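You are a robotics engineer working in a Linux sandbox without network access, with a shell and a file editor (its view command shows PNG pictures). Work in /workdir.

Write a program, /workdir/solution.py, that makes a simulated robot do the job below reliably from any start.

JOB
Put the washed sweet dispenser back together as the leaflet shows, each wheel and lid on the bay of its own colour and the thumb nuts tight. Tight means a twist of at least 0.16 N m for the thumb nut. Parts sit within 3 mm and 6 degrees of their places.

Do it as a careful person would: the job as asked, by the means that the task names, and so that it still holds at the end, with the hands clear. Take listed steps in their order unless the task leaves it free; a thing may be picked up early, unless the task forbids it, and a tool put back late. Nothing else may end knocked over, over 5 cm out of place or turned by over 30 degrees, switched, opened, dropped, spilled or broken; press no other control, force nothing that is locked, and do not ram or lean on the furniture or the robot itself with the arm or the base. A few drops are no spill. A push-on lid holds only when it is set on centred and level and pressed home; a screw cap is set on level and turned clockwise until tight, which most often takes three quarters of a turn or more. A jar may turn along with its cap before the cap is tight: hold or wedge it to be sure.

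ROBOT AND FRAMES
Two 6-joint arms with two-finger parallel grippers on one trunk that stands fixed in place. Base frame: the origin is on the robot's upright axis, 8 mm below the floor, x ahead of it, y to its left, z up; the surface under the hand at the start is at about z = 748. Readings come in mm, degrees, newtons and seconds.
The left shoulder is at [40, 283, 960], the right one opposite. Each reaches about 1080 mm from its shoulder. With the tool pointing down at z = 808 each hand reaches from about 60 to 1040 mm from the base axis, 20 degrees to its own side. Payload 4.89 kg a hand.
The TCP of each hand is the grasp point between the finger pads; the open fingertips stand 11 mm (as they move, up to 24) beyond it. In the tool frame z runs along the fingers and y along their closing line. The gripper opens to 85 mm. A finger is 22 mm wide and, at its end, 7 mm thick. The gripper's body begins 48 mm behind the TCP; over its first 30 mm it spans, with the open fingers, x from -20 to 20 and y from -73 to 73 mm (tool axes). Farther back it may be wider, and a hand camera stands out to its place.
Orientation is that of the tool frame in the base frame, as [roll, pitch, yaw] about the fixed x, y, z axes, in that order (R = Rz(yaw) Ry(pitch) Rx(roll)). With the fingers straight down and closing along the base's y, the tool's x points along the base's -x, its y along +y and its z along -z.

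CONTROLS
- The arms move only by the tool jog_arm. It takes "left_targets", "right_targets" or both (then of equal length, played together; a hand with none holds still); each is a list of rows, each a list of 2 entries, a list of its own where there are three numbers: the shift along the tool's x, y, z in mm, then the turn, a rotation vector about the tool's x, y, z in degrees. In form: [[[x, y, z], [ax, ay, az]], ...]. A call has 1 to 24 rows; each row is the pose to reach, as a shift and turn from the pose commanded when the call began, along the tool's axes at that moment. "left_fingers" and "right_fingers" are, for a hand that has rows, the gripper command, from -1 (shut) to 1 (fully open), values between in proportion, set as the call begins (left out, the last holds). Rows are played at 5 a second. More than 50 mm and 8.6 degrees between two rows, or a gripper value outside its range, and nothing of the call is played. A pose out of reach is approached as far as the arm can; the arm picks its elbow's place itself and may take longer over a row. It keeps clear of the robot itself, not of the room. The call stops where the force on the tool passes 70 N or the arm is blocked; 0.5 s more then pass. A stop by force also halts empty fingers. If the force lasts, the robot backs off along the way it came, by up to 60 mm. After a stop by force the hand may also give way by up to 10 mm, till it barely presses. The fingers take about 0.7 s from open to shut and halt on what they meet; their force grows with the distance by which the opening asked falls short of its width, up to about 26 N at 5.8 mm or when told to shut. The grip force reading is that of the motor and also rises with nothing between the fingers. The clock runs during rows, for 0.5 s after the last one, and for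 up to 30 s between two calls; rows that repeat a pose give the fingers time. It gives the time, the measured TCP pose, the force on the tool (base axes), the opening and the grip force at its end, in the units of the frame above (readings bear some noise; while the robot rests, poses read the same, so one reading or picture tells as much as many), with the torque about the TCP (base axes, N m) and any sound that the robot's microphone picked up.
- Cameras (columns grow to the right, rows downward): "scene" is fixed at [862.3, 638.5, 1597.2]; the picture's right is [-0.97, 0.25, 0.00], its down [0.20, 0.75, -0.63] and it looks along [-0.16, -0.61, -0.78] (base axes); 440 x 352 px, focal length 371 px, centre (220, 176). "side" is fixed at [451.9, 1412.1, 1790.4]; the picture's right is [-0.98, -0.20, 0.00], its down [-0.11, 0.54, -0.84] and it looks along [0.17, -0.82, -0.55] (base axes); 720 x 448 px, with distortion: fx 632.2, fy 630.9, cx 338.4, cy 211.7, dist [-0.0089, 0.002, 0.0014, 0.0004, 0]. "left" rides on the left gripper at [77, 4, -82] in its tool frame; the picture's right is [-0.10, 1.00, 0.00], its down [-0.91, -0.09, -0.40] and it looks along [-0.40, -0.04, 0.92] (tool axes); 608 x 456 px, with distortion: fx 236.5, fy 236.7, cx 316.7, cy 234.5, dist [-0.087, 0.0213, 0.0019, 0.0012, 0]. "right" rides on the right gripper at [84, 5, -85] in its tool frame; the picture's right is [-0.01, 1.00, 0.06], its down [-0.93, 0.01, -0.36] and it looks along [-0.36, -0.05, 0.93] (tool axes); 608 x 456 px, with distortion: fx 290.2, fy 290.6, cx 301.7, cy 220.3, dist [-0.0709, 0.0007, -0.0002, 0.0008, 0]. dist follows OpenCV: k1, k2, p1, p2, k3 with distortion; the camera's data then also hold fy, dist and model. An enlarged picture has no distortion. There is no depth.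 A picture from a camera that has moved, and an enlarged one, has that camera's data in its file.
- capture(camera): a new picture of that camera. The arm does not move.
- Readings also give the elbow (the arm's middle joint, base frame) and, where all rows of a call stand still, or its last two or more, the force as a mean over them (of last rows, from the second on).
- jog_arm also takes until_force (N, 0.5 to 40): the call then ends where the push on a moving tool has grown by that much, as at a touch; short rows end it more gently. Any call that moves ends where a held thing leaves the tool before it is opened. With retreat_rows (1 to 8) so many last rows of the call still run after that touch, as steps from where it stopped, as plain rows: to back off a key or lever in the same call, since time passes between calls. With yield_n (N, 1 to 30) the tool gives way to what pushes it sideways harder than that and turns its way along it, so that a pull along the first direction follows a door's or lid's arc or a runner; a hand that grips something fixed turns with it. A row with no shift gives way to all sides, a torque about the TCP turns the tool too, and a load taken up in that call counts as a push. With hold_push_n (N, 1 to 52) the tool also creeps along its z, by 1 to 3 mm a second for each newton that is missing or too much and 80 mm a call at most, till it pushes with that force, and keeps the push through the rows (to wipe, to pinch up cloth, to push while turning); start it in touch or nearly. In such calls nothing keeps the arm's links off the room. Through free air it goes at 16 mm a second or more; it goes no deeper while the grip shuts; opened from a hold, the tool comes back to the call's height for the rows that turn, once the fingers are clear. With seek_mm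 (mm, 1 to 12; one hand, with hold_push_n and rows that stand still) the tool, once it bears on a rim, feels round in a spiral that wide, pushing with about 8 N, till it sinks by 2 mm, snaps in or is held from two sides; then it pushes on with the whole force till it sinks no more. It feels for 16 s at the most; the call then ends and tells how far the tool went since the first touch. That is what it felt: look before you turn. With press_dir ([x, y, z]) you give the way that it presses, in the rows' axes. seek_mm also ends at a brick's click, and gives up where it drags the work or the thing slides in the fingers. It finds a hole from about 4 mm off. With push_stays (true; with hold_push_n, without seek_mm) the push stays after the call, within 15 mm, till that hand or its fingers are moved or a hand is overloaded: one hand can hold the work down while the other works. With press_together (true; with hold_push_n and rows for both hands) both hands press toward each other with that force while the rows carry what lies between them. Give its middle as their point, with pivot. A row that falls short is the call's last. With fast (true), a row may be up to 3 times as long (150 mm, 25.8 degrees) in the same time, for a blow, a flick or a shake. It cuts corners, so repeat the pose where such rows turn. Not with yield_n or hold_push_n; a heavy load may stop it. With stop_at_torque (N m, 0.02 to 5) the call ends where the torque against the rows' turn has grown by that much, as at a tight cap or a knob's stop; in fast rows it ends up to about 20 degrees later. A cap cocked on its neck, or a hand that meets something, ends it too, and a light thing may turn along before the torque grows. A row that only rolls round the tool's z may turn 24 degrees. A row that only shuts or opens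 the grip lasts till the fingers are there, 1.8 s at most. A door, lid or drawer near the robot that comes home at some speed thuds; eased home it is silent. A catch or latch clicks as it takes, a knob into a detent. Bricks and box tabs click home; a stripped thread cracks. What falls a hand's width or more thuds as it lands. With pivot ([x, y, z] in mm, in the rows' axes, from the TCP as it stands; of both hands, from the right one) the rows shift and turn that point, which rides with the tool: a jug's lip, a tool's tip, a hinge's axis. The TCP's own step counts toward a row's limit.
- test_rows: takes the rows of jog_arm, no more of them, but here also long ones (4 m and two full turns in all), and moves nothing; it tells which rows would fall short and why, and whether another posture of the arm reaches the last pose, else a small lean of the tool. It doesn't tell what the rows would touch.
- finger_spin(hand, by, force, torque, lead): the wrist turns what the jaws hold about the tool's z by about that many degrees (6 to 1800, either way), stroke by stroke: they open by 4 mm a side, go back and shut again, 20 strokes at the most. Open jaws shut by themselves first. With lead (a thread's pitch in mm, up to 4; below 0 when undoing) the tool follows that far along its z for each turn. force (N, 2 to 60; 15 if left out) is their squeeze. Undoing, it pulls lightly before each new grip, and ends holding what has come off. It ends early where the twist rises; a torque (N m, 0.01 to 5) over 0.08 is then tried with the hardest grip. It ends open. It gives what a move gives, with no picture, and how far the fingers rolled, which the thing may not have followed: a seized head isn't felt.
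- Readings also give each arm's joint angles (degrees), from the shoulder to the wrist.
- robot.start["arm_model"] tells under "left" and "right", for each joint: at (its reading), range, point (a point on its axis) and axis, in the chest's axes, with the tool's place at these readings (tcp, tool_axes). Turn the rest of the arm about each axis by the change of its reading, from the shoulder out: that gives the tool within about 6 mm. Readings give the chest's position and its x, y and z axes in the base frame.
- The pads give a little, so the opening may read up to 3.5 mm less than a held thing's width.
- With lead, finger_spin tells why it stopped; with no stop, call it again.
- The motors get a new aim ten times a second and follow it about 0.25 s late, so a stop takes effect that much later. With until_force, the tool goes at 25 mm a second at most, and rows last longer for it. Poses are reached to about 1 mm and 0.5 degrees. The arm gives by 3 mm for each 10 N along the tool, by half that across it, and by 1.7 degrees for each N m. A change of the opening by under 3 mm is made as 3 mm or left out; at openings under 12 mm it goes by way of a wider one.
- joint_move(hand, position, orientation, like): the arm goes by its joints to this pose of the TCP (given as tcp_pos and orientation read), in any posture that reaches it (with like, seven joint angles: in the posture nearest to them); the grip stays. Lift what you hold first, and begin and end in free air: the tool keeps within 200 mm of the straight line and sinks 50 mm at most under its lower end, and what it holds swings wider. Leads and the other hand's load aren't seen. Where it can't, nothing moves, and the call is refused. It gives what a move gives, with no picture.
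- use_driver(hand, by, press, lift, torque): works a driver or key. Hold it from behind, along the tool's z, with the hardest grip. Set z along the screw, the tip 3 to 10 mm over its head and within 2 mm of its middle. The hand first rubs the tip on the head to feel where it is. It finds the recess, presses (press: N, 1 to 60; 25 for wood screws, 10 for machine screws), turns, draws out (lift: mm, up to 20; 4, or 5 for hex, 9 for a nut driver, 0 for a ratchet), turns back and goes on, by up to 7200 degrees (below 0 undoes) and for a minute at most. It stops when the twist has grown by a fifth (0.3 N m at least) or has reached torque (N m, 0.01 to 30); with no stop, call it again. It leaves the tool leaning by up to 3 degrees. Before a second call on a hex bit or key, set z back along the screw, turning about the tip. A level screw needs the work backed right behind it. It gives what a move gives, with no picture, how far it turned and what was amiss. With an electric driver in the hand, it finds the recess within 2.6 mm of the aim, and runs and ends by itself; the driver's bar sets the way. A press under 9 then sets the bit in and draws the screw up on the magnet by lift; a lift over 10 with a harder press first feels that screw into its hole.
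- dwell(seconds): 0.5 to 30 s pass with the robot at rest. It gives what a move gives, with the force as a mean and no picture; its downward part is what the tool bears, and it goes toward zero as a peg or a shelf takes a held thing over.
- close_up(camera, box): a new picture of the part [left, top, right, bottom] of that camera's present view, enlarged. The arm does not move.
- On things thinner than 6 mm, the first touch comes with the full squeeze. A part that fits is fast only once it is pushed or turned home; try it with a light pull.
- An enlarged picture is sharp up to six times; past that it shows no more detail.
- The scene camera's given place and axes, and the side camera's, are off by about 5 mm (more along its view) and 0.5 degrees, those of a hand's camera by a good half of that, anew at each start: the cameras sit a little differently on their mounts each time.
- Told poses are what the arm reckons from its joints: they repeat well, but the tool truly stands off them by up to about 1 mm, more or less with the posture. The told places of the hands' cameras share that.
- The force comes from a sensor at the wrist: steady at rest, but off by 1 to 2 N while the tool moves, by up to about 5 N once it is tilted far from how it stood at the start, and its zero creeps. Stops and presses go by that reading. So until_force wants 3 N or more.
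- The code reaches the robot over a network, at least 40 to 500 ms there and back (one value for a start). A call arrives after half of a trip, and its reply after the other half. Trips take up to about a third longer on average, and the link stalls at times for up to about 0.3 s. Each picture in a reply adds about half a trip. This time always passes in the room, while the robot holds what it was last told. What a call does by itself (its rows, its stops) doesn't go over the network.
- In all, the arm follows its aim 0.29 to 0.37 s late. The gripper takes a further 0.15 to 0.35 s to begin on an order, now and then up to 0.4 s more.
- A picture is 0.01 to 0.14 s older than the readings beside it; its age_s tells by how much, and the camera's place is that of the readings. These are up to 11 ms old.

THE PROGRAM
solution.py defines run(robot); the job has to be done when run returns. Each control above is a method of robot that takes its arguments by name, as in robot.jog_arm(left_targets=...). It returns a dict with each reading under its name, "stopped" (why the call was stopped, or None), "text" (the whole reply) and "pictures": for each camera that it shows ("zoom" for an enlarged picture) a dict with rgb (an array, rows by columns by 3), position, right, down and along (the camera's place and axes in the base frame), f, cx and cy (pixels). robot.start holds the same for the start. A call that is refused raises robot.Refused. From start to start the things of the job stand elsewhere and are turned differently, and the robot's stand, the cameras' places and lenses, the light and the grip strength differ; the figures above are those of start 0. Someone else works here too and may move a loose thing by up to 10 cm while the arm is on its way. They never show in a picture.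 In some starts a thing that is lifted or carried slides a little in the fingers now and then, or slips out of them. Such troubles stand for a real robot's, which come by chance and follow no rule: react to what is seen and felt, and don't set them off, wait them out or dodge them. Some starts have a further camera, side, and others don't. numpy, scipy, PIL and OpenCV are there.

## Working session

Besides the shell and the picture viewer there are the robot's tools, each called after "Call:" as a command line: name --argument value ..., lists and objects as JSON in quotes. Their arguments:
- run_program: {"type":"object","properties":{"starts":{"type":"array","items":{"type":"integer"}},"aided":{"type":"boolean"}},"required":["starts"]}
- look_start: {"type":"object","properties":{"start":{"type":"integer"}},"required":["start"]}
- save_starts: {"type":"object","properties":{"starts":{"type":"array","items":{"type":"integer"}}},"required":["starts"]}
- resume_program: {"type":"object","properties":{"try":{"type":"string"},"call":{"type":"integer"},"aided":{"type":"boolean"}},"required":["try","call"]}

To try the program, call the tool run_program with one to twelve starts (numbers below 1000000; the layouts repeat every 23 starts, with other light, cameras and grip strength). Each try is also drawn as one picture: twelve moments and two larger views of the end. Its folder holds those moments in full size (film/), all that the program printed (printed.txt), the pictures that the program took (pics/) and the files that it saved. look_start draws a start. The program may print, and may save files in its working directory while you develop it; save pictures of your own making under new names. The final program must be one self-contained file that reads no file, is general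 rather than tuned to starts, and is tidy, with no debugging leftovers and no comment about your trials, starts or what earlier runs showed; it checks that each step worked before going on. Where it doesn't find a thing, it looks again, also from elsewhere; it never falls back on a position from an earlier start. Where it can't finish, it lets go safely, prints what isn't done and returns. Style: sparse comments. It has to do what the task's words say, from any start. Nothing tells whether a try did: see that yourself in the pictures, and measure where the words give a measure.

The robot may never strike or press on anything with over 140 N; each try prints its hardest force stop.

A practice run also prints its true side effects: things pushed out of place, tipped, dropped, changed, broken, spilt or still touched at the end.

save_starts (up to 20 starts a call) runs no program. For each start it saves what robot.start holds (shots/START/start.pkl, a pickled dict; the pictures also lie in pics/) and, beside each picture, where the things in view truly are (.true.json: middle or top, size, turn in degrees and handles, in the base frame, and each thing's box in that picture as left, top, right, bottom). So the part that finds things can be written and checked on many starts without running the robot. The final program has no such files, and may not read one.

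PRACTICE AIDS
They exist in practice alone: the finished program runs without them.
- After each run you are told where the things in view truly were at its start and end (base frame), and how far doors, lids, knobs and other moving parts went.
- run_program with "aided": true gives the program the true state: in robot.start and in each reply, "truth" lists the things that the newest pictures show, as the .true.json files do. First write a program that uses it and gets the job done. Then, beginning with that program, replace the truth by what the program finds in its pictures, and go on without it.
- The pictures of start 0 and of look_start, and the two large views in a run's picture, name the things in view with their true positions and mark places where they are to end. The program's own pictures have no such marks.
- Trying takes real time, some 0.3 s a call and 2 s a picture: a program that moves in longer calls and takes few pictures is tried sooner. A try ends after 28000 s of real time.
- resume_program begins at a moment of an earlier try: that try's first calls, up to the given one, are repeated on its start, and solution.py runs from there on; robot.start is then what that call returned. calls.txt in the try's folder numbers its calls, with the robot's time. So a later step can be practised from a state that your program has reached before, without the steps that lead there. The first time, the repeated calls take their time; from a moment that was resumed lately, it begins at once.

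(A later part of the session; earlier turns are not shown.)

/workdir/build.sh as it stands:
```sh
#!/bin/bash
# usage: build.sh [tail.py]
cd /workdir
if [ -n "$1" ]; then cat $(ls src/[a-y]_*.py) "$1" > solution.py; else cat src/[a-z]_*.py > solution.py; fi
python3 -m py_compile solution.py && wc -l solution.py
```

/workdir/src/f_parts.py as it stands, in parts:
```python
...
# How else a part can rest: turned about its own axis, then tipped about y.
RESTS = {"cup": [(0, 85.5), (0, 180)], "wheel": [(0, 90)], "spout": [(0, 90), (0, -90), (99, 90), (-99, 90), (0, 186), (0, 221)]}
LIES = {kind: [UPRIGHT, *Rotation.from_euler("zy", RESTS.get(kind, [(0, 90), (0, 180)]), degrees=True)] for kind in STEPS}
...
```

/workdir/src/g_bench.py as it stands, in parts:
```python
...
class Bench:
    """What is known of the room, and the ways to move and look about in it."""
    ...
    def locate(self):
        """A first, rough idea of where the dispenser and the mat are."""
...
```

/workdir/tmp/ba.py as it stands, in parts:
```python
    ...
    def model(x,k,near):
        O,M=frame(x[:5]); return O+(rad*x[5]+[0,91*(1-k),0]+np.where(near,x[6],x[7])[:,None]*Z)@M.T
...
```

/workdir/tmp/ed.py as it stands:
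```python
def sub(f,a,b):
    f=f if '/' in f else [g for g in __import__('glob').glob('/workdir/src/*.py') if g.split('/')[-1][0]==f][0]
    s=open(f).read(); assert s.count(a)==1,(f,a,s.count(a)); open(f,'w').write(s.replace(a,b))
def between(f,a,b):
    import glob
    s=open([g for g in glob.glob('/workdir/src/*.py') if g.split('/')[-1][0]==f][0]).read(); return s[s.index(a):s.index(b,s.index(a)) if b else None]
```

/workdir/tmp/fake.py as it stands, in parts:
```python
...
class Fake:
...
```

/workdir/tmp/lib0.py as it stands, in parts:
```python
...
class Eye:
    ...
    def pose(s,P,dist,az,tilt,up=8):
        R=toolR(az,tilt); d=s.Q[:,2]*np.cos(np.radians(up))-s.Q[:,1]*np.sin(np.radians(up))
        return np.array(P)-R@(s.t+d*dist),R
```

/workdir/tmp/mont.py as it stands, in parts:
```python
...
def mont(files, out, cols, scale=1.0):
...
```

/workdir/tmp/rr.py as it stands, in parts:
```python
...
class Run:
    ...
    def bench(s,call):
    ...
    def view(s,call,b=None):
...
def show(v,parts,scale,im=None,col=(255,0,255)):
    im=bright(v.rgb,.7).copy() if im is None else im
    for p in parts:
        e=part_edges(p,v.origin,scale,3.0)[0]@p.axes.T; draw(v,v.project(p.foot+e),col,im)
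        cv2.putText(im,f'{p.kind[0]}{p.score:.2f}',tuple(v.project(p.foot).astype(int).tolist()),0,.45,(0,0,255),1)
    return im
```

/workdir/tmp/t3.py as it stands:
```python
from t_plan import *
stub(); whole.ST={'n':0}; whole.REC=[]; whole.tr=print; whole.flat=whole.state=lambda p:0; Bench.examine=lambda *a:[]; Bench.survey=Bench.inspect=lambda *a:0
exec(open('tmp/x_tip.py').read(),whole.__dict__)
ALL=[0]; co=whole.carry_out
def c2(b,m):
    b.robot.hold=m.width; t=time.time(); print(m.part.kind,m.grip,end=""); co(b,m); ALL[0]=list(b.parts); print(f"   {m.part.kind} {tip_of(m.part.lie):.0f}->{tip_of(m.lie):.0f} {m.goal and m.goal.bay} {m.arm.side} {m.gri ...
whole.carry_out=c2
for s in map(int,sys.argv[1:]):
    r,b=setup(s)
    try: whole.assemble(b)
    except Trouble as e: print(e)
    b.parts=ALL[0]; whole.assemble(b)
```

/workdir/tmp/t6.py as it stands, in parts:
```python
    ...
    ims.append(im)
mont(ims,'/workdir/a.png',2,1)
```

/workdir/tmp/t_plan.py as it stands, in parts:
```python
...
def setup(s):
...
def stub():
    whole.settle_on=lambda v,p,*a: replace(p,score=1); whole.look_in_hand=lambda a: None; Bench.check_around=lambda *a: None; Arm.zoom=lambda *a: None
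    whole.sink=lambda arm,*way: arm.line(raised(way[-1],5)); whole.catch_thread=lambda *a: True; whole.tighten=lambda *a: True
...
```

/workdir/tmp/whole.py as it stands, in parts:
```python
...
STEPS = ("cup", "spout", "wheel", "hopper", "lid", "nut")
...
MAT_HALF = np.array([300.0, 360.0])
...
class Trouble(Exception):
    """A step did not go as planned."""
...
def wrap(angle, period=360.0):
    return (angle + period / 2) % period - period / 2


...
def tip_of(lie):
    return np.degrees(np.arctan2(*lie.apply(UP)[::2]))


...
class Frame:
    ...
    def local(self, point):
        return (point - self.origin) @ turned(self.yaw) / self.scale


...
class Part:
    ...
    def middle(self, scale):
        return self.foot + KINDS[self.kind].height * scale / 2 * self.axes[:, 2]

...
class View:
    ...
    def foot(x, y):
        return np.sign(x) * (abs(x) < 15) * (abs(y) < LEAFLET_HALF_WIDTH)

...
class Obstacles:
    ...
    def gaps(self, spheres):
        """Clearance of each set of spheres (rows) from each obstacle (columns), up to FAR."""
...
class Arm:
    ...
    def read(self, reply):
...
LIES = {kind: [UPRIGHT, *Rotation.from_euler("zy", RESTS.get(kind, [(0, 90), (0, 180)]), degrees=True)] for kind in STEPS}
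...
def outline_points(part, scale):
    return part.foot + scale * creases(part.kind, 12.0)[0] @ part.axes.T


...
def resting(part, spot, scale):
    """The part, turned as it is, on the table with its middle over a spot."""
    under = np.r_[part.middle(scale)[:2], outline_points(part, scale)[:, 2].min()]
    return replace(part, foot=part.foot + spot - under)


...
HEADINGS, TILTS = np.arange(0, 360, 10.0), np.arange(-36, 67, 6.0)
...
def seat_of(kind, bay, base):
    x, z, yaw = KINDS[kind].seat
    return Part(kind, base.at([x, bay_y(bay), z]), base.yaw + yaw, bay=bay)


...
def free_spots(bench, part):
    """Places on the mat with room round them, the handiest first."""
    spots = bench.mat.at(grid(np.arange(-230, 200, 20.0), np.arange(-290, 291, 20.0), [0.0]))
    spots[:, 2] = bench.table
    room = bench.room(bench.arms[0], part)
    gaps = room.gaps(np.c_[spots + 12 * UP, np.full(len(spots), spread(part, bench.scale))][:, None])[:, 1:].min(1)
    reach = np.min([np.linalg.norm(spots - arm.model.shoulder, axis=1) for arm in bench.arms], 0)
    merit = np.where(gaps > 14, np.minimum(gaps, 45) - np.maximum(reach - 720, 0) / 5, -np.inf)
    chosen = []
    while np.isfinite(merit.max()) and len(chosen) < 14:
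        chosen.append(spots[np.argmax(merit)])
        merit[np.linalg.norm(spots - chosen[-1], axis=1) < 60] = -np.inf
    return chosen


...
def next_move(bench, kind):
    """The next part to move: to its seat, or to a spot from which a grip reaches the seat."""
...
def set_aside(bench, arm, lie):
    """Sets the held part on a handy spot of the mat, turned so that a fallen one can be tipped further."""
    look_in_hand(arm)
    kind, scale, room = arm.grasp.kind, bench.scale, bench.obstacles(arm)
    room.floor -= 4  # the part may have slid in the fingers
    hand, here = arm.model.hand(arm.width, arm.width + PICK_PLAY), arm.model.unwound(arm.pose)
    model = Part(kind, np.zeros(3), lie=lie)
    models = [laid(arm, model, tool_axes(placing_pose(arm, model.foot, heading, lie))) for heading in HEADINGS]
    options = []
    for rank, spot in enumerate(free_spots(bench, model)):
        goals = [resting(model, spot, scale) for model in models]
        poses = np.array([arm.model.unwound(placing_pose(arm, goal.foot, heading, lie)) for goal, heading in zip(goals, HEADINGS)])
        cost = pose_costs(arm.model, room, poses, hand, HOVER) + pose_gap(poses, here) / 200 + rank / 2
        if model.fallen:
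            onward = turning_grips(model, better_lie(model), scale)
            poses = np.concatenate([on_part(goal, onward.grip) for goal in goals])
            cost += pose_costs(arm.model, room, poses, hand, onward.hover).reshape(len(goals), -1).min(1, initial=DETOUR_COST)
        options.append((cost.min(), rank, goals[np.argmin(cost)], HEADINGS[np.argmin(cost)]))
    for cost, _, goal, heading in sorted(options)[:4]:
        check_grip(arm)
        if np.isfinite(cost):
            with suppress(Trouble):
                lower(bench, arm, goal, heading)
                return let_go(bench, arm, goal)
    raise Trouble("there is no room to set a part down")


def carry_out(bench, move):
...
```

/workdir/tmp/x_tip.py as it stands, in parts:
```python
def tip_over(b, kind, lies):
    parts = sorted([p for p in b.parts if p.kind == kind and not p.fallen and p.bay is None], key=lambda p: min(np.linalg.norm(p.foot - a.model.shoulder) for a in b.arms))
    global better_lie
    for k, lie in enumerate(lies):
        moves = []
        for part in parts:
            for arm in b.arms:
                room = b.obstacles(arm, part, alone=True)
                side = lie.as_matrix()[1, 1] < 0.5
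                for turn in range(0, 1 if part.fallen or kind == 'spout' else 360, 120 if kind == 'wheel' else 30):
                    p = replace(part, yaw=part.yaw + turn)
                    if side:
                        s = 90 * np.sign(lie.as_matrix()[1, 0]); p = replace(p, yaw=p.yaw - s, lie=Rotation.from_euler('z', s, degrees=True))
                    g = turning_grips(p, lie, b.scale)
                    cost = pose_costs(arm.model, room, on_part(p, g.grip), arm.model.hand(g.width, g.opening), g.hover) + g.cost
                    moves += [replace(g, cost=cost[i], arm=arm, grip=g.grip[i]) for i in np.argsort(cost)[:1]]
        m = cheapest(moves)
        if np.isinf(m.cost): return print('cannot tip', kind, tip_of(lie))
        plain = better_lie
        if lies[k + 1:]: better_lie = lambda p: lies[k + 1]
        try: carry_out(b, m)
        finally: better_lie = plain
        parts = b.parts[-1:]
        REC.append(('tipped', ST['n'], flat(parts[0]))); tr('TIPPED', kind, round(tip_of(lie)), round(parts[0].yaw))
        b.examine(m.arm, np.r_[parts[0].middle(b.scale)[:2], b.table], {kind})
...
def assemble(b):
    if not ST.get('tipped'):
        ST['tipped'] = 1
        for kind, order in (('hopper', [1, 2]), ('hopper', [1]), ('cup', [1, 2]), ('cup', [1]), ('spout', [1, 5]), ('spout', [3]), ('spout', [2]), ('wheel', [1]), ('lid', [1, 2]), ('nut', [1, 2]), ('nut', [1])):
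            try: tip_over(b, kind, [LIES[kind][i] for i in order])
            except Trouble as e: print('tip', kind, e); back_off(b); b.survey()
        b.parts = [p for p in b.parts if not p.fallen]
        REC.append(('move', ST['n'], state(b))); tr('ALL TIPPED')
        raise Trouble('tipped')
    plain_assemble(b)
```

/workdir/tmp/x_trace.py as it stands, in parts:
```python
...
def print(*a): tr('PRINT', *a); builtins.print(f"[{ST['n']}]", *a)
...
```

```bash
cd /workdir && cat > tmp/t7.py <<'E'
from fake import *
for l in range(20):
    out=[]
    for s in (l,l+23,l+46):
        b=Bench(Fake(s)); b.locate(); out.append(f"{b.base.origin[:2].round()} {wrap(b.base.yaw):.0f} {b.scale:.2f} {''.join(c[0] for c in b.colours)} m{b.mat.origin[:2].round()} {wrap(b.mat.yaw):.0f}")
    print(l,' | '.join(out))
E
python3 tmp/t7.py
```

```text
0 [756. -18.] -12 0.99 ryg m[862. -37.] -10 | [758. -24.] -12 0.99 ryg m[870. -44.] -12 | [760. -12.] -12 0.99 ryg m[865. -36.] -12
1 [ 682. -184.] -90 0.96 ryg m[ 674. -304.] -90 | [ 684. -188.] -90 0.96 ryg m[ 688. -308.] -90 | [ 678. -190.] -90 0.96 ryg m[ 676. -310.] -90
2 [602. -60.] -80 0.99 ryg m[ 645. -174.] -76 | [600. -60.] -80 0.99 ryg m[ 648. -173.] -75 | [598. -62.] -81 1.01 ryg m[ 665. -155.] -75
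3 [ 646. -398.] -42 0.94 ryg m[ 724. -455.] -36 | [ 638. -402.] -41 0.93 ryg m[ 717. -457.] -36 | [ 648. -386.] -43 0.96 ryg m[ 717. -453.] -37
4 [774. -12.] -29 0.93 ryg m[846. -68.] -47 | [776.  -8.] -29 0.93 ryg m[847. -77.] -48 | [780. -22.] -28 0.96 ryg m[842. -84.] -47
5 [684.  -8.] -63 0.93 ryg m[ 753. -108.] -60 | [692.  -4.] -62 0.91 ryg m[ 762. -102.] -62 | [686.  -6.] -62 0.91 ryg m[ 765. -107.] -60
6 [ 718. -180.] -15 0.93 ryg m[ 828. -211.] -15 | [ 726. -178.] -14 0.91 ryg m[ 841. -215.] -14 | [ 726. -178.] -15 0.94 ryg m[ 841. -211.] -15
7 [ 602. -436.] -18 0.96 ryg m[ 712. -467.] -31 | [ 602. -412.] -18 0.96 ryg m[ 720. -478.] -31 | [ 604. -418.] -19 0.98 ryg m[ 713. -470.] -31
8 [754. -90.] -22 0.89 ryg m[ 870. -107.] -13 | [754. -50.] -22 0.89 ryg m[870. -99.] -14 | [756. -86.] -22 0.89 ryg m[855. -96.] -13
9 [766. 130.] 6 0.96 ryg m[874. 133.] 1 | [752. 112.] 6 0.96 ryg m[877. 129.] 1 | [754. 126.] 6 0.96 ryg m[869. 124.] 1
10 [648.  38.] -78 0.91 ryg m[677. -79.] -81 | [646.  38.] -76 0.91 ryg m[675. -85.] -80 | [648.  36.] -76 0.91 ryg m[672. -94.] -80
11 [734. 146.] -19 0.84 ryg m[859. 139.] 5 | [736. 174.] -17 0.86 ryg m[854. 148.] 5 | [734. 154.] -18 0.89 ryg m[842. 155.] 6
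12 [600. 170.] -55 0.96 ryg m[672.  74.] -55 | [608. 172.] -55 0.96 ryg m[688.  75.] -55 | [608. 170.] -55 0.96 ryg m[679.  66.] -55
13 [716. -80.] -79 0.96 ryg m[ 730. -193.] -79 | [710. -92.] -81 0.93 ryg m[ 729. -186.] -81 | [708. -90.] -81 0.93 ryg m[ 734. -189.] -81
14 [754.  28.] -5 0.99 ryg m[862.  23.] 0 | [752.  16.] -5 0.99 ryg m[866.  16.] 0 | [750.  20.] -5 0.99 ryg m[858.  15.] 0
15 [640. 146.] -68 0.89 ryg m[695.  52.] -57 | [664. 132.] -67 0.93 ryg m[700.  43.] -56 | [640. 142.] -69 0.91 ryg m[695.  60.] -57
16 [ 656. -226.] -95 0.96 ryg m[ 652. -316.] -95 | [ 658. -226.] -95 0.96 ryg m[ 648. -321.] -98 | [ 660. -222.] -97 0.96 ryg m[ 646. -323.] -97
17 [592.  74.] -51 0.94 ryg m[658. -11.] -56 | [586.  70.] -52 0.94 ryg m[659. -17.] -55 | [592.  70.] -52 0.96 ryg m[665. -17.] -56
18 [754.  80.] 9 0.91 ryg m[866. 102.] 9 | [754.  60.] 9 0.91 ryg m[871.  89.] 11 | [764.  68.] 9 0.91 ryg m[858.  87.] 9
19 [664. -48.] -87 0.89 ryg m[ 673. -144.] -87 | [684. -40.] -87 0.89 ryg m[ 688. -154.] -87 | [658. -46.] -87 0.89 ryg m[ 668. -160.] -87
```

```bash
cd /workdir && timeout 500 python3 tmp/t3.py 2 2>&1 | cut -c1-200 | tail -60 | awk 'NR%3==0'; ./build.sh tmp/x_trace.py; python3 -m pyflakes solution.py 2>/dev/null | head
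```

```text
    try: whole.assemble(b)
  File "<string>", line 8, in tip_over
1943 solution.py
```

```bash
cd /workdir && sed -i 's/alone=True/parked=True/' tmp/x_tip.py; timeout 500 python3 tmp/t3.py 10 2>&1 | sed 's/^[a-z]* \[[^]]*\]//' | cut -c1-150 | awk '!/ 0->0 [012]/'
```

```text
   hopper 0->90 None right [-7.06  0.   62.03  0.   48.  ] cost 3 end tilt -42 1s
TIPPED hopper 90 -80
   hopper 90->180 None left [20.94  0.    6.36  0.   48.  ] cost 3 end tilt -42 2s
TIPPED hopper 180 -90
   hopper 0->90 None left [-7.06  0.   62.03  0.   48.  ] cost 3 end tilt -42 4s
TIPPED hopper 90 -90
   cup 0->86 None left [ -7.79   0.    27.19 180.   -42.  ] cost 5 end tilt 44 2s
TIPPED cup 86 10
   cup 86->180 None right [  8.34   0.    10.62 180.   -36.  ] cost 5 end tilt 58 1s
TIPPED cup 180 40
   cup 0->86 None right [ -7.79   0.    27.19 180.   -42.  ] cost 5 end tilt 43 2s
TIPPED cup 86 10
   spout 0->90 None right [ -8.64   0.    29.78 180.   -30.  ] cost 5 end tilt 60 1s
TIPPED spout 90 20
tip spout there is no room to set a part down
   spout 0->90 None left [-15.18   6.24  27.01   0.    48.  ] cost 5 end tilt -42 2s
TIPPED spout 90 -160
cannot tip spout -89.99999999999999
   wheel 0->90 None left [ -5.48   0.    25.91 180.   -36.  ] cost 5 end tilt 54 2s
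TIPPED wheel 90 10
   lid 0->90 None left [ -6.24   0.    25.46 180.   -42.  ] cost 5 end tilt 48 2s
TIPPED lid 90 -10
   lid 90->180 None left [ -2.26   0.     6.93 180.   -42.  ] cost 3 end tilt 48 6s
TIPPED lid 180 -180
   nut 0->90 None left [-13.14   0.    28.39 180.   -42.  ] cost 5 end tilt 48 2s
TIPPED nut 90 100
   nut 90->180 None left [-10.31   0.    14.82 180.   -36.  ] cost 5 end tilt 54 2s
TIPPED nut 180 100
tip nut there is no room to set a part down
ALL TIPPED
tipped
   cup 86->0 None left [ 24.06   0.    11.52   0.   -30.  ] cost 4 end tilt 55 1s
   cup 180->86 None left [  6.84   0.    -5.57   0.   -36.  ] cost 6 end tilt 59 2s
   cup 86->86 None left [16.63  0.   12.95  0.    0.  ] cost 25 end tilt 0 2s
Traceback (most recent call last):
  File "/workdir/tmp/t3.py", line 12, in <module>
    b.parts=ALL[0]; whole.assemble(b)
                    ~~~~~~~~~~~~~~^^^
  File "<string>", line 36, in assemble
  File "/workdir/tmp/whole.py", line 1843, in assemble
    carry_out(bench, next_move(bench, kind))
    ~~~~~~~~~^^^^^^^^^^^^^^^^^^^^^^^^^^^^^^^
  File "/workdir/tmp/t3.py", line 6, in c2
    b.robot.hold=m.width; t=time.time(); print(m.part.kind,m.grip,end=""); co(b,m); ALL[0]=list(b.parts); print(f"   {m.part.kind} {tip_of(m.part.lie)
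                                                                           ~~^^^^^
  File "/workdir/tmp/whole.py", line 1744, in carry_out
    set_aside(bench, arm, move.lie)
    ~~~~~~~~~^^^^^^^^^^^^^^^^^^^^^^
  File "/workdir/tmp/whole.py", line 1736, in set_aside
    raise Trouble("there is no room to set a part down")
whole.Trouble: there is no room to set a part down
```

```bash
cd /workdir/tmp && cat > e5.py <<'E'
from ed import *
sub('h','''np.minimum(gaps, 45) - np.maximum(reach - 720, 0) / 5, -np.inf)
    chosen = []
    while np.isfinite(merit.max()) and len(chosen) < 14:''','''np.minimum(gaps, 45) - np.maximum(abs(reach - 600) - 120, 0) / 5, -np.inf)
    chosen = []
    while np.isfinite(merit.max()) and len(chosen) < 30:''')
sub('h','axis=1) < 60] = -np.inf','axis=1) < 50] = -np.inf')
sub('i','''        options.append((cost.min(), rank, goals[np.argmin(cost)], HEADINGS[np.argmin(cost)]))
''','''        options.append((cost.min(), rank, goals[np.argmin(cost)], HEADINGS[np.argmin(cost)]))
        if rank > 3 + min(options)[0]:
            break
''')
E
python3 e5.py; cat > t8.py <<'E'
# Monte Carlo: a part falls near its place; can the planner right it?
from t_plan import *
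stub(); Bench.examine=lambda *a:[]
kinds=sys.argv[1].split(','); reps=int(sys.argv[2]); fails=[]
for s in map(int,sys.argv[3:]):
    r,b=setup(s); ALL=list(b.parts); r0=dict(r.r); out=[]
    for k in kinds:
      mine=[p for p in ALL if p.kind==k]
      for rep in range(reps):
        rng=np.random.default_rng([s,STEPS.index(k),rep]); p=mine[rep%len(mine)]
        b.parts=[q for q in ALL if STEPS.index(q.kind)>=STEPS.index(k) and q is not p]+[seat_of(j,i,b.base) for j in STEPS[:STEPS.index(k)] for i in range(3)]
        r.r=dict(r0)
        for a in b.arms: a.read(r.r); a.grasp=None
        room=b.room(b.arms[0]); lie=LIES[k][1 if rng.random()<.75 and k!='spout' else rng.integers(1,len(LIES[k]))]
        while 1:
            spot=p.foot+np.r_[rng.normal(size=2)*55,0]; f=resting(Part(k,spot,rng.uniform(0,360),p.colour,lie=lie),spot,b.scale); o=outline_points(f,b.scale); o=np.r_[o,(o+f.middle(b.scale))/2]
            if (abs(b.mat.local(spot)[:2])<MAT_HALF-10).all() and room.gaps(np.c_[o,0*o[:,0]][None])[0,1:].min()>0: break
        b.parts.append(f); P0=list(b.parts); n=0
        try:
            while any(q.fallen for q in b.parts):
                n+=1
                if n>6: raise Trouble('loops')
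                m=next_move(b,k); r.hold=m.width; carry_out(b,m)
            out.append(f'{k[0]}{n}')
        except Trouble as e:
            out.append(f'[{k}{rep} {tip_of(lie):.0f} n{n} {str(e)[:22]} d{min(np.linalg.norm(spot-a.model.shoulder) for a in b.arms):.0f}]'); fails.append((s,P0,str(e)))
    print(s,' '.join(out),flush=True)
pickle.dump(fails,open(f'tmp/fails{sys.argv[3]}.pkl','wb'))
E
cd ..; (timeout 560 python3 tmp/t8.py hopper 6 0 1 2 3 4 5 6 7 8 9 > tmp/o1.txt 2>&1 & timeout 560 python3 tmp/t8.py hopper 6 10 11 12 13 14 15 16 17 18 19 > tmp/o2.txt 2>&1; wait; cat tmp/o1.txt tmp/o2.txt)
```

```text
0 h2 h1 h1 h1 h2 [hopper5 90 n1 no grip takes a hopper d1076]
1 h2 h2 h2 h2 h2 h1
2 h1 h1 h2 h2 h2 h2
3 h1 h2 [hopper2 90 n1 no grip takes a hopper d1041] h1 h2 h1
4 h1 h1 h1 [hopper3 90 n1 no grip takes a hopper d1059] h1 h2
5 h1 h2 [hopper2 90 n1 no grip takes a hopper d1089] h2 h2 [hopper5 90 n1 no grip takes a hopper d1086]
6 [hopper0 90 n1 no grip takes a hopper d1012] h1 h2 h1 h1 h2
7 h2 h1 h1 h2 h1 h1
8 [hopper0 90 n1 no grip takes a hopper d1005] h1 h2 h1 h2 h2
9 h1 h1 h1 h1 h1 h1
10 h3 h1 h2 h2 h1 h2
11 h2 h1 h1 h2 h1 h2
12 h1 h1 [hopper2 90 n1 no grip takes a hopper d973] h1 h2 [hopper5 90 n1 no grip takes a hopper d963]
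13 h1 h2 [hopper2 90 n1 no grip takes a hopper d1061] h2 h1 h2
14 h2 h2 h1 [hopper3 90 n1 no grip takes a hopper d984] h2 h1
15 h1 h2 h1 h2 h2 h2
16 h1 h2 h3 h2 h2 h2
17 h3 h1 [hopper2 90 n1 no grip takes a hopper d1033] [hopper3 90 n1 no grip takes a hopper d973] h1 h2
18 h2 h1 h1 [hopper3 90 n1 no grip takes a hopper d846] h2 h2
19 h1 h1 h1 h3 h1 h1
```

```bash
cd /workdir; cp tmp/fails0.pkl tmp/hf0.pkl; cp tmp/fails10.pkl tmp/hf10.pkl; (timeout 570 python3 tmp/t8.py cup,spout,lid,nut 3 0 1 2 3 4 5 > tmp/o1.txt 2>&1 & timeout 570 python3 tmp/t8.py cup,spout,lid,nut 3 10 11 12 13 14 15 > tmp/o2.txt 2>&1; wait; cat tmp/o1.txt tmp/o2.txt)
```

```text
0 c1 c1 c1 [spout0 -139 n1 no grip takes a spout  d1043] s2 [spout2 -90 n1 no grip takes a spout  d745] l1 l1 l1 n1 n2 n2
1 [cup0 86 n1 no grip takes a cup to d664] c1 c1 [spout0 90 n1 no grip takes a spout  d978] [spout1 90 n1 no grip takes a spout  d680] s1 l2 l2 l2 n2 n3 n1
2 c1 c2 c1 [spout0 -90 n1 no grip takes a spout  d829] s1 s1 l2 l2 l1 n2 n1 n1
3 c2 c2 c1 s1 s3 s1 l2 l1 l2 n2 n1 n2
4 c2 c1 [cup2 86 n2 there is no room to se d725] s1 s1 [spout2 -90 n1 no grip takes a spout  d792] l1 l1 l2 n2 n1 n2
5 c1 [cup1 86 n1 no grip takes a cup to d1078] c2 s3 [spout1 -90 n1 no grip takes a spout  d986] s1 l1 l1 l1 n2 n1 n1
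10 [cup0 86 n1 no grip takes a cup to d643] c2 c1 s3 s2 [spout2 -90 n1 no grip takes a spout  d567] l1 l1 l1 n1 [nut1 90 n1 no grip takes a nut to d634] n1
11 c1 c1 c2 [spout0 -90 n1 no grip takes a spout  d963] s2 s1 l1 l1 [lid2 90 n1 no grip takes a lid to d1133] n2 n1 n1
12 c2 c1 c1 s1 [spout1 -90 n1 no grip takes a spout  d585] s1 l1 l2 l1 n1 n2 n2
13 c2 c2 c1 s1 s3 [spout2 -174 n1 no grip takes a spout  d814] l2 l2 l3 n2 n1 n1
14 c2 c2 c1 s2 s1 [spout2 -90 n1 no grip takes a spout  d720] l2 l2 l1 n2 n1 n1
15 c2 c1 c1 s2 [spout1 -90 n1 no grip takes a spout  d837] s1 l1 l2 l2 [nut0 90 n1 no grip takes a nut to d763] [nut1 90 n1 no grip takes a nut to d791] n2
```

```bash
cd /workdir; sed -i 's/(0, 90), (0, -90), (99, 90)/(0, 90), (99, 90)/' src/f_parts.py; sed -i "s/('spout', \[1, 5\]), ('spout', \[3\])/('spout', [1, 4]), ('spout', [3])/" tmp/x_tip.py; ./build.sh tmp/x_trace.py
```

```text
1945 solution.py
```

Call:
run_program --starts '[1,4,5,2]' --aided true

```text
start 1: the program ran to its end; ended at 1638 s after 508 calls; force stops 0; side effects: none; picture: runs/024_start1/film.png
truly, at the start (base frame, mm): catch cup middle [653.0, -382.0, 761.0], turned -59.0 degrees; spout middle [999.0, -354.0, 760.0], turned 164.0 degrees; portion wheel middle [748.0, -364.0, 753.0], turned 112.0 degrees; hopper middle [899.0, -356.0, 787.0], turned 3.0 degrees; hopper lid middle [897.0, -257.0, 755.0], turned -163.0 degrees; catch cup middle [612.0, -117.0, 761.0], turned 4.0 degrees; spout middle [695.0, -72.0, 760.0], turned 169.0 degrees; portion wheel middle [962.0, -206.0, 753.0], turned 79.0 degrees; hopper middle [455.0, -352.0, 787.0], turned -28.0 degrees; hopper lid middle [415.0, -199.0, 755.0], turned 126.0 degrees; catch cup middle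 [750.0, -117.0, 761.0], turned -30.0 degrees; spout middle [560.0, -70.0, 760.0], turned 168.0 degrees; portion wheel middle [876.0, -142.0, 753.0], turned 71.0 degrees; hopper middle [1003.0, -99.0, 787.0], turned 61.0 degrees; hopper lid middle [504.0, -198.0, 755.0], turned 95.0 degrees; thumb nut middle [610.0, -36.0, 752.0], turned 4.0 degrees
truly, at the end (base frame, mm): catch cup middle [689.0, -188.0, 769.0], turned -61.0 degrees; spout middle [688.0, -206.0, 810.0], turned 180.0 degrees; portion wheel middle [776.0, -261.0, 838.0], turned 60.0 degrees; hopper middle [775.0, -261.0, 891.0], turned 2.0 degrees; hopper lid middle [774.0, -261.0, 939.0], turned -164.0 degrees; catch cup middle [776.0, -187.0, 769.0], turned 4.0 degrees; spout middle [776.0, -206.0, 810.0], turned 180.0 degrees; portion wheel middle [688.0, -262.0, 838.0], turned 60.0 degrees; hopper middle [689.0, -261.0, 891.0], turned -27.0 degrees; hopper lid middle [688.0, -261.0, 939.0], turned 125.0 degrees; catch cup middle [603.0, -187.0, 769.0], turned -24.0 degrees; spout middle [602.0, -206.0, 810.0], turned 180.0 degrees; portion wheel middle [601.0, -261.0, 838.0], turned 65.0 degrees; hopper middle [601.0, -261.0, 891.0], turned 71.0 degrees; hopper lid middle [602.0, -262.0, 939.0], turned 96.0 degrees; thumb nut middle [775.0, -261.0, 959.0], turned -52.0 degrees
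[196] Setback: a part has left the fingers.
[508] The dispenser is assembled.
rods [[775.0, -261.0], [689.0, -261.0], [602.0, -261.0]] yaw -180 z [769, 810, 838, 890, 938, 958]

start 4: the program ran to its end; ended at 1760 s after 568 calls; force stops 0; side effects: none; picture: runs/024_start4/film.png
truly, at the start (base frame, mm): catch cup middle [750.0, -312.0, 764.0], turned 49.0 degrees; spout middle [723.0, 132.0, 763.0], turned -134.0 degrees; portion wheel middle [653.0, -192.0, 756.0], turned -24.0 degrees; hopper middle [1041.0, -23.0, 789.0], turned -125.0 degrees; hopper lid middle [621.0, -107.0, 758.0], turned 131.0 degrees; catch cup middle [894.0, 316.0, 764.0], turned -50.0 degrees; spout middle [706.0, 79.0, 763.0], turned -157.0 degrees; portion wheel middle [798.0, 211.0, 756.0], turned 172.0 degrees; hopper middle [823.0, -226.0, 789.0], turned -141.0 degrees; hopper lid middle [532.0, -129.0, 758.0], turned 127.0 degrees; catch cup middle [605.0, -16.0, 764.0], turned 107.0 degrees; spout middle [658.0, 44.0, 763.0], turned -141.0 degrees; portion wheel middle [881.0, 190.0, 756.0], turned 115.0 degrees; hopper middle [1010.0, 203.0, 789.0], turned -148.0 degrees; hopper lid middle [957.0, 117.0, 758.0], turned -116.0 degrees; thumb nut middle [584.0, -274.0, 755.0], turned -175.0 degrees
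truly, at the end (base frame, mm): catch cup middle [736.0, -78.0, 772.0], turned 51.0 degrees; spout middle [829.0, 62.0, 811.0], turned -118.0 degrees; portion wheel middle [877.0, 37.0, 838.0], turned 3.0 degrees; hopper middle [799.0, -111.0, 889.0], turned -117.0 degrees; hopper lid middle [876.0, 37.0, 935.0], turned 134.0 degrees; catch cup middle [813.0, 71.0, 772.0], turned -66.0 degrees; spout middle [791.0, -11.0, 811.0], turned -118.0 degrees; portion wheel middle [838.0, -37.0, 838.0], turned -117.0 degrees; hopper middle [838.0, -36.0, 889.0], turned -138.0 degrees; hopper lid middle [838.0, -37.0, 935.0], turned 130.0 degrees; catch cup middle [774.0, -4.0, 772.0], turned 107.0 degrees; spout middle [752.0, -86.0, 811.0], turned -118.0 degrees; portion wheel middle [800.0, -110.0, 838.0], turned 126.0 degrees; hopper middle [877.0, 37.0, 889.0], turned -155.0 degrees; hopper lid middle [800.0, -111.0, 935.0], turned -113.0 degrees; thumb nut middle [838.0, -36.0, 955.0], turned 87.0 degrees
[343] Setback: a part has left the fingers.
[568] The dispenser is assembled.
rods [[877.0, 37.0], [838.0, -37.0], [799.0, -111.0]] yaw -118 z [772, 811, 838, 889, 935, 955]

start 5: the program ran to its end; ended at 606 s after 225 calls; force stops 0; side effects: none; picture: runs/024_start5/film.png
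truly, at the start (base frame, mm): catch cup middle [546.0, -302.0, 751.0], turned 110.0 degrees; spout middle [711.0, 144.0, 750.0], turned -152.0 degrees; portion wheel middle [729.0, -200.0, 743.0], turned -140.0 degrees; hopper middle [951.0, -109.0, 776.0], turned 64.0 degrees; hopper lid middle [660.0, 106.0, 745.0], turned 53.0 degrees; catch cup middle [1077.0, -173.0, 751.0], turned 149.0 degrees; spout middle [857.0, 88.0, 750.0], turned 101.0 degrees; portion wheel middle [775.0, 144.0, 743.0], turned -136.0 degrees; hopper middle [795.0, -171.0, 776.0], turned 51.0 degrees; hopper lid middle [432.0, -99.0, 745.0], turned -8.0 degrees; catch cup middle [500.0, -87.0, 751.0], turned 26.0 degrees; spout middle [591.0, 82.0, 750.0], turned -131.0 degrees; portion wheel middle [580.0, -217.0, 743.0], turned -13.0 degrees; hopper middle [988.0, 44.0, 776.0], turned 100.0 degrees; hopper lid middle [497.0, -201.0, 745.0], turned 115.0 degrees; thumb nut middle [913.0, 33.0, 742.0], turned -163.0 degrees
truly, at the end (base frame, mm): catch cup middle [626.0, -46.0, 759.0], turned 107.0 degrees; spout middle [711.0, 144.0, 750.0], turned -152.0 degrees; portion wheel middle [729.0, -200.0, 743.0], turned -140.0 degrees; hopper middle [951.0, -109.0, 776.0], turned 64.0 degrees; hopper lid middle [660.0, 106.0, 745.0], turned 53.0 degrees; catch cup middle [1077.0, -173.0, 751.0], turned 149.0 degrees; spout middle [857.0, 88.0, 750.0], turned 101.0 degrees; portion wheel middle [775.0, 144.0, 743.0], turned -136.0 degrees; hopper middle [795.0, -171.0, 776.0], turned 51.0 degrees; hopper lid middle [432.0, -99.0, 745.0], turned -8.0 degrees; catch cup middle [700.0, -8.0, 759.0], turned 0.0 degrees; spout middle [591.0, 82.0, 750.0], turned -131.0 degrees; portion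 wheel middle [580.0, -217.0, 743.0], turned -13.0 degrees; hopper middle [988.0, 44.0, 776.0], turned 100.0 degrees; hopper lid middle [497.0, -201.0, 745.0], turned 115.0 degrees; thumb nut middle [913.0, 33.0, 742.0], turned -163.0 degrees
[81] Setback: no grip takes a cup to its place.
[223] Setback: no grip takes a cup to its place.
[225] Not done: cup of the red bay, spout of the red bay, spout of the yellow bay, spout of the green bay, wheel of the red bay, wheel of the yellow bay, wheel of the green bay, hopper of the red bay, hopper of the yellow bay, hopper of the green bay, lid of the red bay, lid of the yellow bay, lid of the green bay, nut of the red bay, nut of the yellow bay, nut of the green bay.
rods [[806.0, -34.0], [733.0, -72.0], [659.0, -109.0]] yaw -153 z [759, 798, 825, 875, 921, 940]

start 2: the program ran to its end; ended at 1532 s after 411 calls; force stops 0; side effects: none; picture: runs/024_start2/film.png
truly, at the start (base frame, mm): catch cup middle [386.0, -6.0, 760.0], turned 76.0 degrees; spout middle [744.0, 92.0, 758.0], turned -154.0 degrees; portion wheel middle [846.0, 106.0, 751.0], turned -167.0 degrees; hopper middle [828.0, -204.0, 787.0], turned 55.0 degrees; hopper lid middle [815.0, -82.0, 754.0], turned 128.0 degrees; catch cup middle [835.0, 24.0, 760.0], turned 176.0 degrees; spout middle [429.0, -235.0, 758.0], turned -13.0 degrees; portion wheel middle [403.0, -117.0, 751.0], turned -7.0 degrees; hopper middle [715.0, -248.0, 787.0], turned -69.0 degrees; hopper lid middle [928.0, -1.0, 754.0], turned -49.0 degrees; catch cup middle [650.0, 67.0, 760.0], turned 68.0 degrees; spout middle [352.0, -200.0, 758.0], turned 4.0 degrees; portion wheel middle [614.0, -239.0, 751.0], turned -125.0 degrees; hopper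 middle [972.0, -128.0, 787.0], turned 56.0 degrees; hopper lid middle [551.0, 63.0, 754.0], turned 14.0 degrees; thumb nut middle [763.0, 40.0, 750.0], turned 64.0 degrees
truly, at the end (base frame, mm): catch cup middle [606.0, -57.0, 768.0], turned 75.0 degrees; spout middle [520.0, -93.0, 811.0], turned -170.0 degrees; portion wheel middle [709.0, -118.0, 841.0], turned -170.0 degrees; hopper middle [709.0, -119.0, 896.0], turned 54.0 degrees; hopper lid middle [710.0, -119.0, 947.0], turned 128.0 degrees; catch cup middle [696.0, -42.0, 768.0], turned 136.0 degrees; spout middle [699.0, -61.0, 811.0], turned -170.0 degrees; portion wheel middle [620.0, -135.0, 841.0], turned -167.0 degrees; hopper middle [619.0, -134.0, 896.0], turned -68.0 degrees; hopper lid middle [619.0, -134.0, 947.0], turned -48.0 degrees; catch cup middle [516.0, -73.0, 768.0], turned 70.0 degrees; spout middle [610.0, -77.0, 811.0], turned -170.0 degrees; portion wheel middle [530.0, -150.0, 841.0], turned -49.0 degrees; hopper middle [530.0, -150.0, 896.0], turned 59.0 degrees; hopper lid middle [530.0, -150.0, 947.0], turned 15.0 degrees; thumb nut middle [710.0, -118.0, 968.0], turned -163.0 degrees
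[58] Setback: the cup is not where it was.
[411] The dispenser is assembled.
rods [[709.0, -118.0], [620.0, -134.0], [530.0, -150.0]] yaw -170 z [768, 811, 840, 895, 946, 967]
```

```bash
cd /workdir; ls runs | tail -12; for s in 1 4; do grep -h -A14 "left the tool" runs/024_start$s/trace.txt | grep -v "jog_arm.* w [0-9.]* $" | cut -c1-220; done; grep "SURVEY\|EXAM\|MOVE\|PRINT" runs/024_start5/trace.txt | cut -c1-330; grep "MOVE\|SURVEY" runs/020_start5/trace.txt | head -9 | cut -c1-330
```

```text
020_start14
020_start3
020_start4
020_start5
020_start7
021_start10
021_start2
021_start3
024_start1
024_start2
024_start4
024_start5
[196 468s]    jog_arm l [ 876.4 -134.3  866.3] F [0.4 0.  1. ] w 46.8 heard: thud | stopped in row 8 (left hand): the held thing left the tool; the commanded pose is now the measured one
[196 468s] PRINT Setback: a part has left the fingers.
[216 519s]   seen wheel 0.91 [ 0.2 -0.   0. ] err [ 0.4 -0.5 -0.3] tilt 0 dyaw -0.5
[216 519s]   seen wheel 0.10 [38.5  4.7  0. ] 
[216 519s]   seen nut 0.13 [16.9 -4.9  0. ] err [17.1 -5.3 -1.3] tilt 0 dyaw -14.2
[216 519s]   seen nut 0.22 [19.5  5.9  0. ] err [18.9  8.9  5.3] tilt 0 dyaw -140.7
[216 519s]   seen nut 0.17 [ 15.4 -14.    0. ] err [ 15.5 -14.4  -1.3] tilt 0 dyaw -152.7
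[216 519s]   seen hopper 0.15 [ 2.9 -3.3  0. ] 
[216 519s]   seen hopper 0.13 [-13.4 -21.4   0. ] 
[216 519s]   seen hopper 0.18 [1.1 4.5 0. ] 
[221 536s]   EXAM [ 879.2 -141.5  743.5] {'wheel', 'nut', 'hopper'} [('wheel', 0, 75, '0.84', 'err [ 0.4 -0.5 -0.3] tilt 0 dyaw -0.5')]
[223 542s]   seen nut 0.95 [ 1.2 -0.8  0. ] err [-0.5  0.  -0.3] tilt 0 dyaw -14.5
[223 542s]   seen nut 0.22 [ 0.2 29.5  0. ] err [-8.5 22.2  6.3] tilt 0 dyaw -176.6
[223 542s]   seen nut 0.46 [ 1.1 -0.8  0. ] err [-0.6  0.1 -0.3] tilt 0 dyaw -74.1
[223 542s]   seen hopper 0.06 [ -0.5 -12.1   0. ] 
[343 1067s]    jog_arm r [ 865.9 -178.5  838.6] F [ 0.4  0.  -0.7] w 0.0 stopped in row 6 (right hand): the held thing left the tool; the commanded pose is now the measured one
[343 1067s] PRINT Setback: a part has left the fingers.
[362 1102s]   seen nut 0.82 [-0.1 -0.2  0. ] 
[362 1102s]   seen nut 0.30 [ 29.1 -21.8   0. ] 
[362 1102s]   seen nut 0.71 [-0.  -0.4  0. ] 
[367 1116s]   EXAM [ 877.5 -233.4  746.9] {'nut'} [('nut', 180, 7, '0.71', '')]
[367 1116s] SURVEY 18 Frame(origin=array([775.2,  -3.8, 746.9]), yaw=np.float64(332.36735010415157), scale=np.float64(0.9275047389916071)) leaflet 1.07 n0.71 n0.88
[367 1116s] MOVE nut None [ 877.5 -233.8  762.8] -> None right grip [ 10.4   0.   13.6   0.  -30. ] cost 6
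[371 1124s]   seen nut 0.75 [ 0.6 -0.2  0. ] 
[376 1132s]   in hand nut 0.73 [-0.9 -0.  -0. ] [ 0.  -0.1  0. ] 
[379 1142s]   in hand nut 0.68 [0.1 0.  0.3] [-0.   0.5 -0. ] 
[48 98s] SURVEY 18 Frame(origin=array([700.7,  -8.9, 734.3]), yaw=np.float64(296.9587880764013), scale=np.float64(0.9189028030098434)) leaflet 1.17 h0.71 h0.70 s0.84 h0.62 w0.94 w0.92 c0.72 l0.97 c0.71 s0.77 s0.75 l0.93 c0.68 w0.86 l0.88 n0.85 n0.84 n0.83
[48 98s] MOVE cup None [ 546.9 -303.1  734.3] -> (2, [627.0, -47.0, 743.0]) right grip [ -0.6   1.1  41.2 120.   -6. ] cost 1
[65 162s] MOVE cup None [502.  -87.  734.3] -> (1, [701.0, -9.0, 743.0]) right grip [ -1.1   0.6  41.2 150.   -6. ] cost 1
[81 198s] PRINT Setback: no grip takes a cup to its place.
[105 263s]   EXAM [776.2 144.1 734.3] {'wheel'} [('wheel', 0, 104, '0.87', 'err [1.  0.1 0.1] tilt 0 dyaw -0.5')]
[114 286s]   EXAM [ 591.9 -481.5  734.3] {'wheel'} []
[121 303s]   EXAM [ 515.5 -386.2  734.3] {'wheel'} []
[124 310s]   EXAM [848.7 -66.  734.3] {'wheel'} []
[130 328s]   EXAM [ 366.5 -127.6  734.3] {'wheel'} []
[162 418s]   EXAM [864.4 223.2 734.3] {'nut', 'wheel'} []
[168 432s]   EXAM [520.2  20.8 734.3] {'nut', 'wheel'} []
[174 449s]   EXAM [985.  208.  734.3] {'wheel'} []
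[176 455s]   EXAM [ 724.6 -202.2  734.3] {'wheel'} []
[178 461s]   EXAM [1168.3 -106.9  734.3] {'wheel'} []
[180 467s]   EXAM [622.7 111.9 734.3] {'wheel'} []
[182 472s]   EXAM [1108.4   -2.9  734.3] {'wheel'} []
[223 595s]   EXAM [864.4 223.2 734.3] {'nut'} [('nut', 0, 11, '0.83', '')]
[223 595s] SURVEY 18 Frame(origin=array([700.7,  -8.9, 734.3]), yaw=np.float64(296.9587880764013), scale=np.float64(0.9189028030098434)) leaflet 1.17 w0.87 n0.83 h0.68 h0.68 c0.79 s0.83 h0.63 w0.92 w0.92 s0.79 s0.78 l0.96 l0.95 l0.93 n0.91 n0.86
[223 595s] PRINT Setback: no grip takes a cup to its place.
[225 606s] PRINT Not done: cup of the red bay, spout of the red bay, spout of the yellow bay, spout of the green bay, wheel of the red bay, wheel of the yellow bay, wheel of the green bay, hopper of the red bay, hopper of the yellow bay, hopper of the green bay, lid of the red bay, lid of the yellow bay, lid of the green bay, nu
[47 104s] SURVEY 18 Frame(origin=array([700.6,  -9. , 734.5]), yaw=np.float64(296.9730142424122), scale=np.float64(0.9205648463144662)) leaflet 1.11 h0.69 h0.68 h0.64 s0.83 w0.94 c0.73 w0.92 l0.97 s0.77 c0.70 l0.93 c0.68 w0.86 s0.74 l0.89 n0.86 n0.86 n0.84
[47 104s] MOVE cup None [ 546.8 -302.9  734.5] -> (2, [627.0, -47.0, 743.0]) right grip [ -0.6   1.1  41.2 120.   -6. ] cost 1
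[69 168s] SURVEY 18 Frame(origin=array([700.6,  -9. , 734.5]), yaw=np.float64(296.9730142424122), scale=np.float64(0.9205648463144662)) leaflet 1.11 h0.69 s0.83 c0.73 w0.91 s0.78 h0.58 s0.77 c0.70 l0.94 l0.94 c0.68 w0.87 w0.86 h0.53 l0.84 n0.86 n0.85 n0.77
[69 168s] MOVE cup None [ 631.7 -308.3  734.5] -> (2, [627.0, -47.0, 743.0]) right grip [ -0.4   1.1  41.2 110.   -6. ] cost 1
[85 223s] MOVE cup None [501.2 -87.  734.5] -> (0, [775.0, 29.0, 743.0]) right grip [ -1.1   0.6  41.2 150.   -6. ] cost 1
[101 258s] MOVE hopper None [ 951.3 -109.3  734.5] -> None right grip [ -4.   -1.5  91.9 200.  -12. ] cost 0
[120 301s] MOVE cup None [1076.7 -173.7  734.5] -> None right grip [-14.5   6.8  42.7 155.  -45. ] cost 16
[139 343s] MOVE cup None [ 553.  -314.2  734.5] -> (1, [701.0, -9.0, 743.0]) right grip [ -0.6   1.1  41.2 120.   -6. ] cost 1
[157 382s] MOVE spout None [587.2  84.7 734.5] -> (1, [707.0, -21.0, 783.0]) right grip [ -2.8   0.   32.8 180.  -12. ] cost 7
```

```bash
cd /workdir/tmp; cat > t9.py <<'E'
from rr import *
name,c0,n=sys.argv[1],int(sys.argv[2]),int(sys.argv[3]); R=Run(name); ims=[]
b=R.bench(c0)
for c in [c for c in sorted(R.pics) if c>c0][:n]:
    _,a,v=R.view(c,b); F=b.spot(v); print(c,a.side,a.pose.round(),[(p.kind[0],p.colour,p.foot[:2].round().tolist(),round(p.score,2)) for p in F if p.kind in sys.argv[4:]])
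    im=show(v,F,b.scale); im[v.hidden>0]//=2; cv2.putText(im,str(c),(5,30),0,1,(0,0,255),2); ims.append(im)
mont(ims,'/workdir/a.png',4 if n>6 else 3,.66)
E
python3 t9.py 024_start5 81 8 wheel nut
```

```text
83 right [ 480. -104. 1100.  120.   15.] [('w', 'green', [580.0, -217.0], np.float64(0.82)), ('n', None, [526.0, 14.0], np.float64(0.81))]
85 right [ 653.   -5. 1102.  120.   15.] [('w', 'yellow', [776.0, 143.0], np.float64(0.87)), ('n', None, [526.0, 14.0], np.float64(0.79))]
87 right [ 802.   23. 1088.   80.   25.] [('w', 'yellow', [776.0, 144.0], np.float64(0.87)), ('n', None, [914.0, 32.0], np.float64(0.86)), ('n', None, [871.0, 228.0], np.float64(0.78))]
89 right [ 871.  112. 1066.   40.   35.] [('n', None, [872.0, 229.0], np.float64(0.79))]
91 right [1009. -127. 1066.   40.   35.] []
93 right [ 872. -192. 1089.   40.   25.] [('n', None, [914.0, 32.0], np.float64(0.75))]
95 right [ 740. -258. 1101.   40.   15.] [('w', 'yellow', [730.0, -200.0], np.float64(0.91)), ('w', 'green', [581.0, -217.0], np.float64(0.87))]
97 right [ 566. -357. 1100.   40.   15.] [('w', 'green', [581.0, -218.0], np.float64(0.8))]
```

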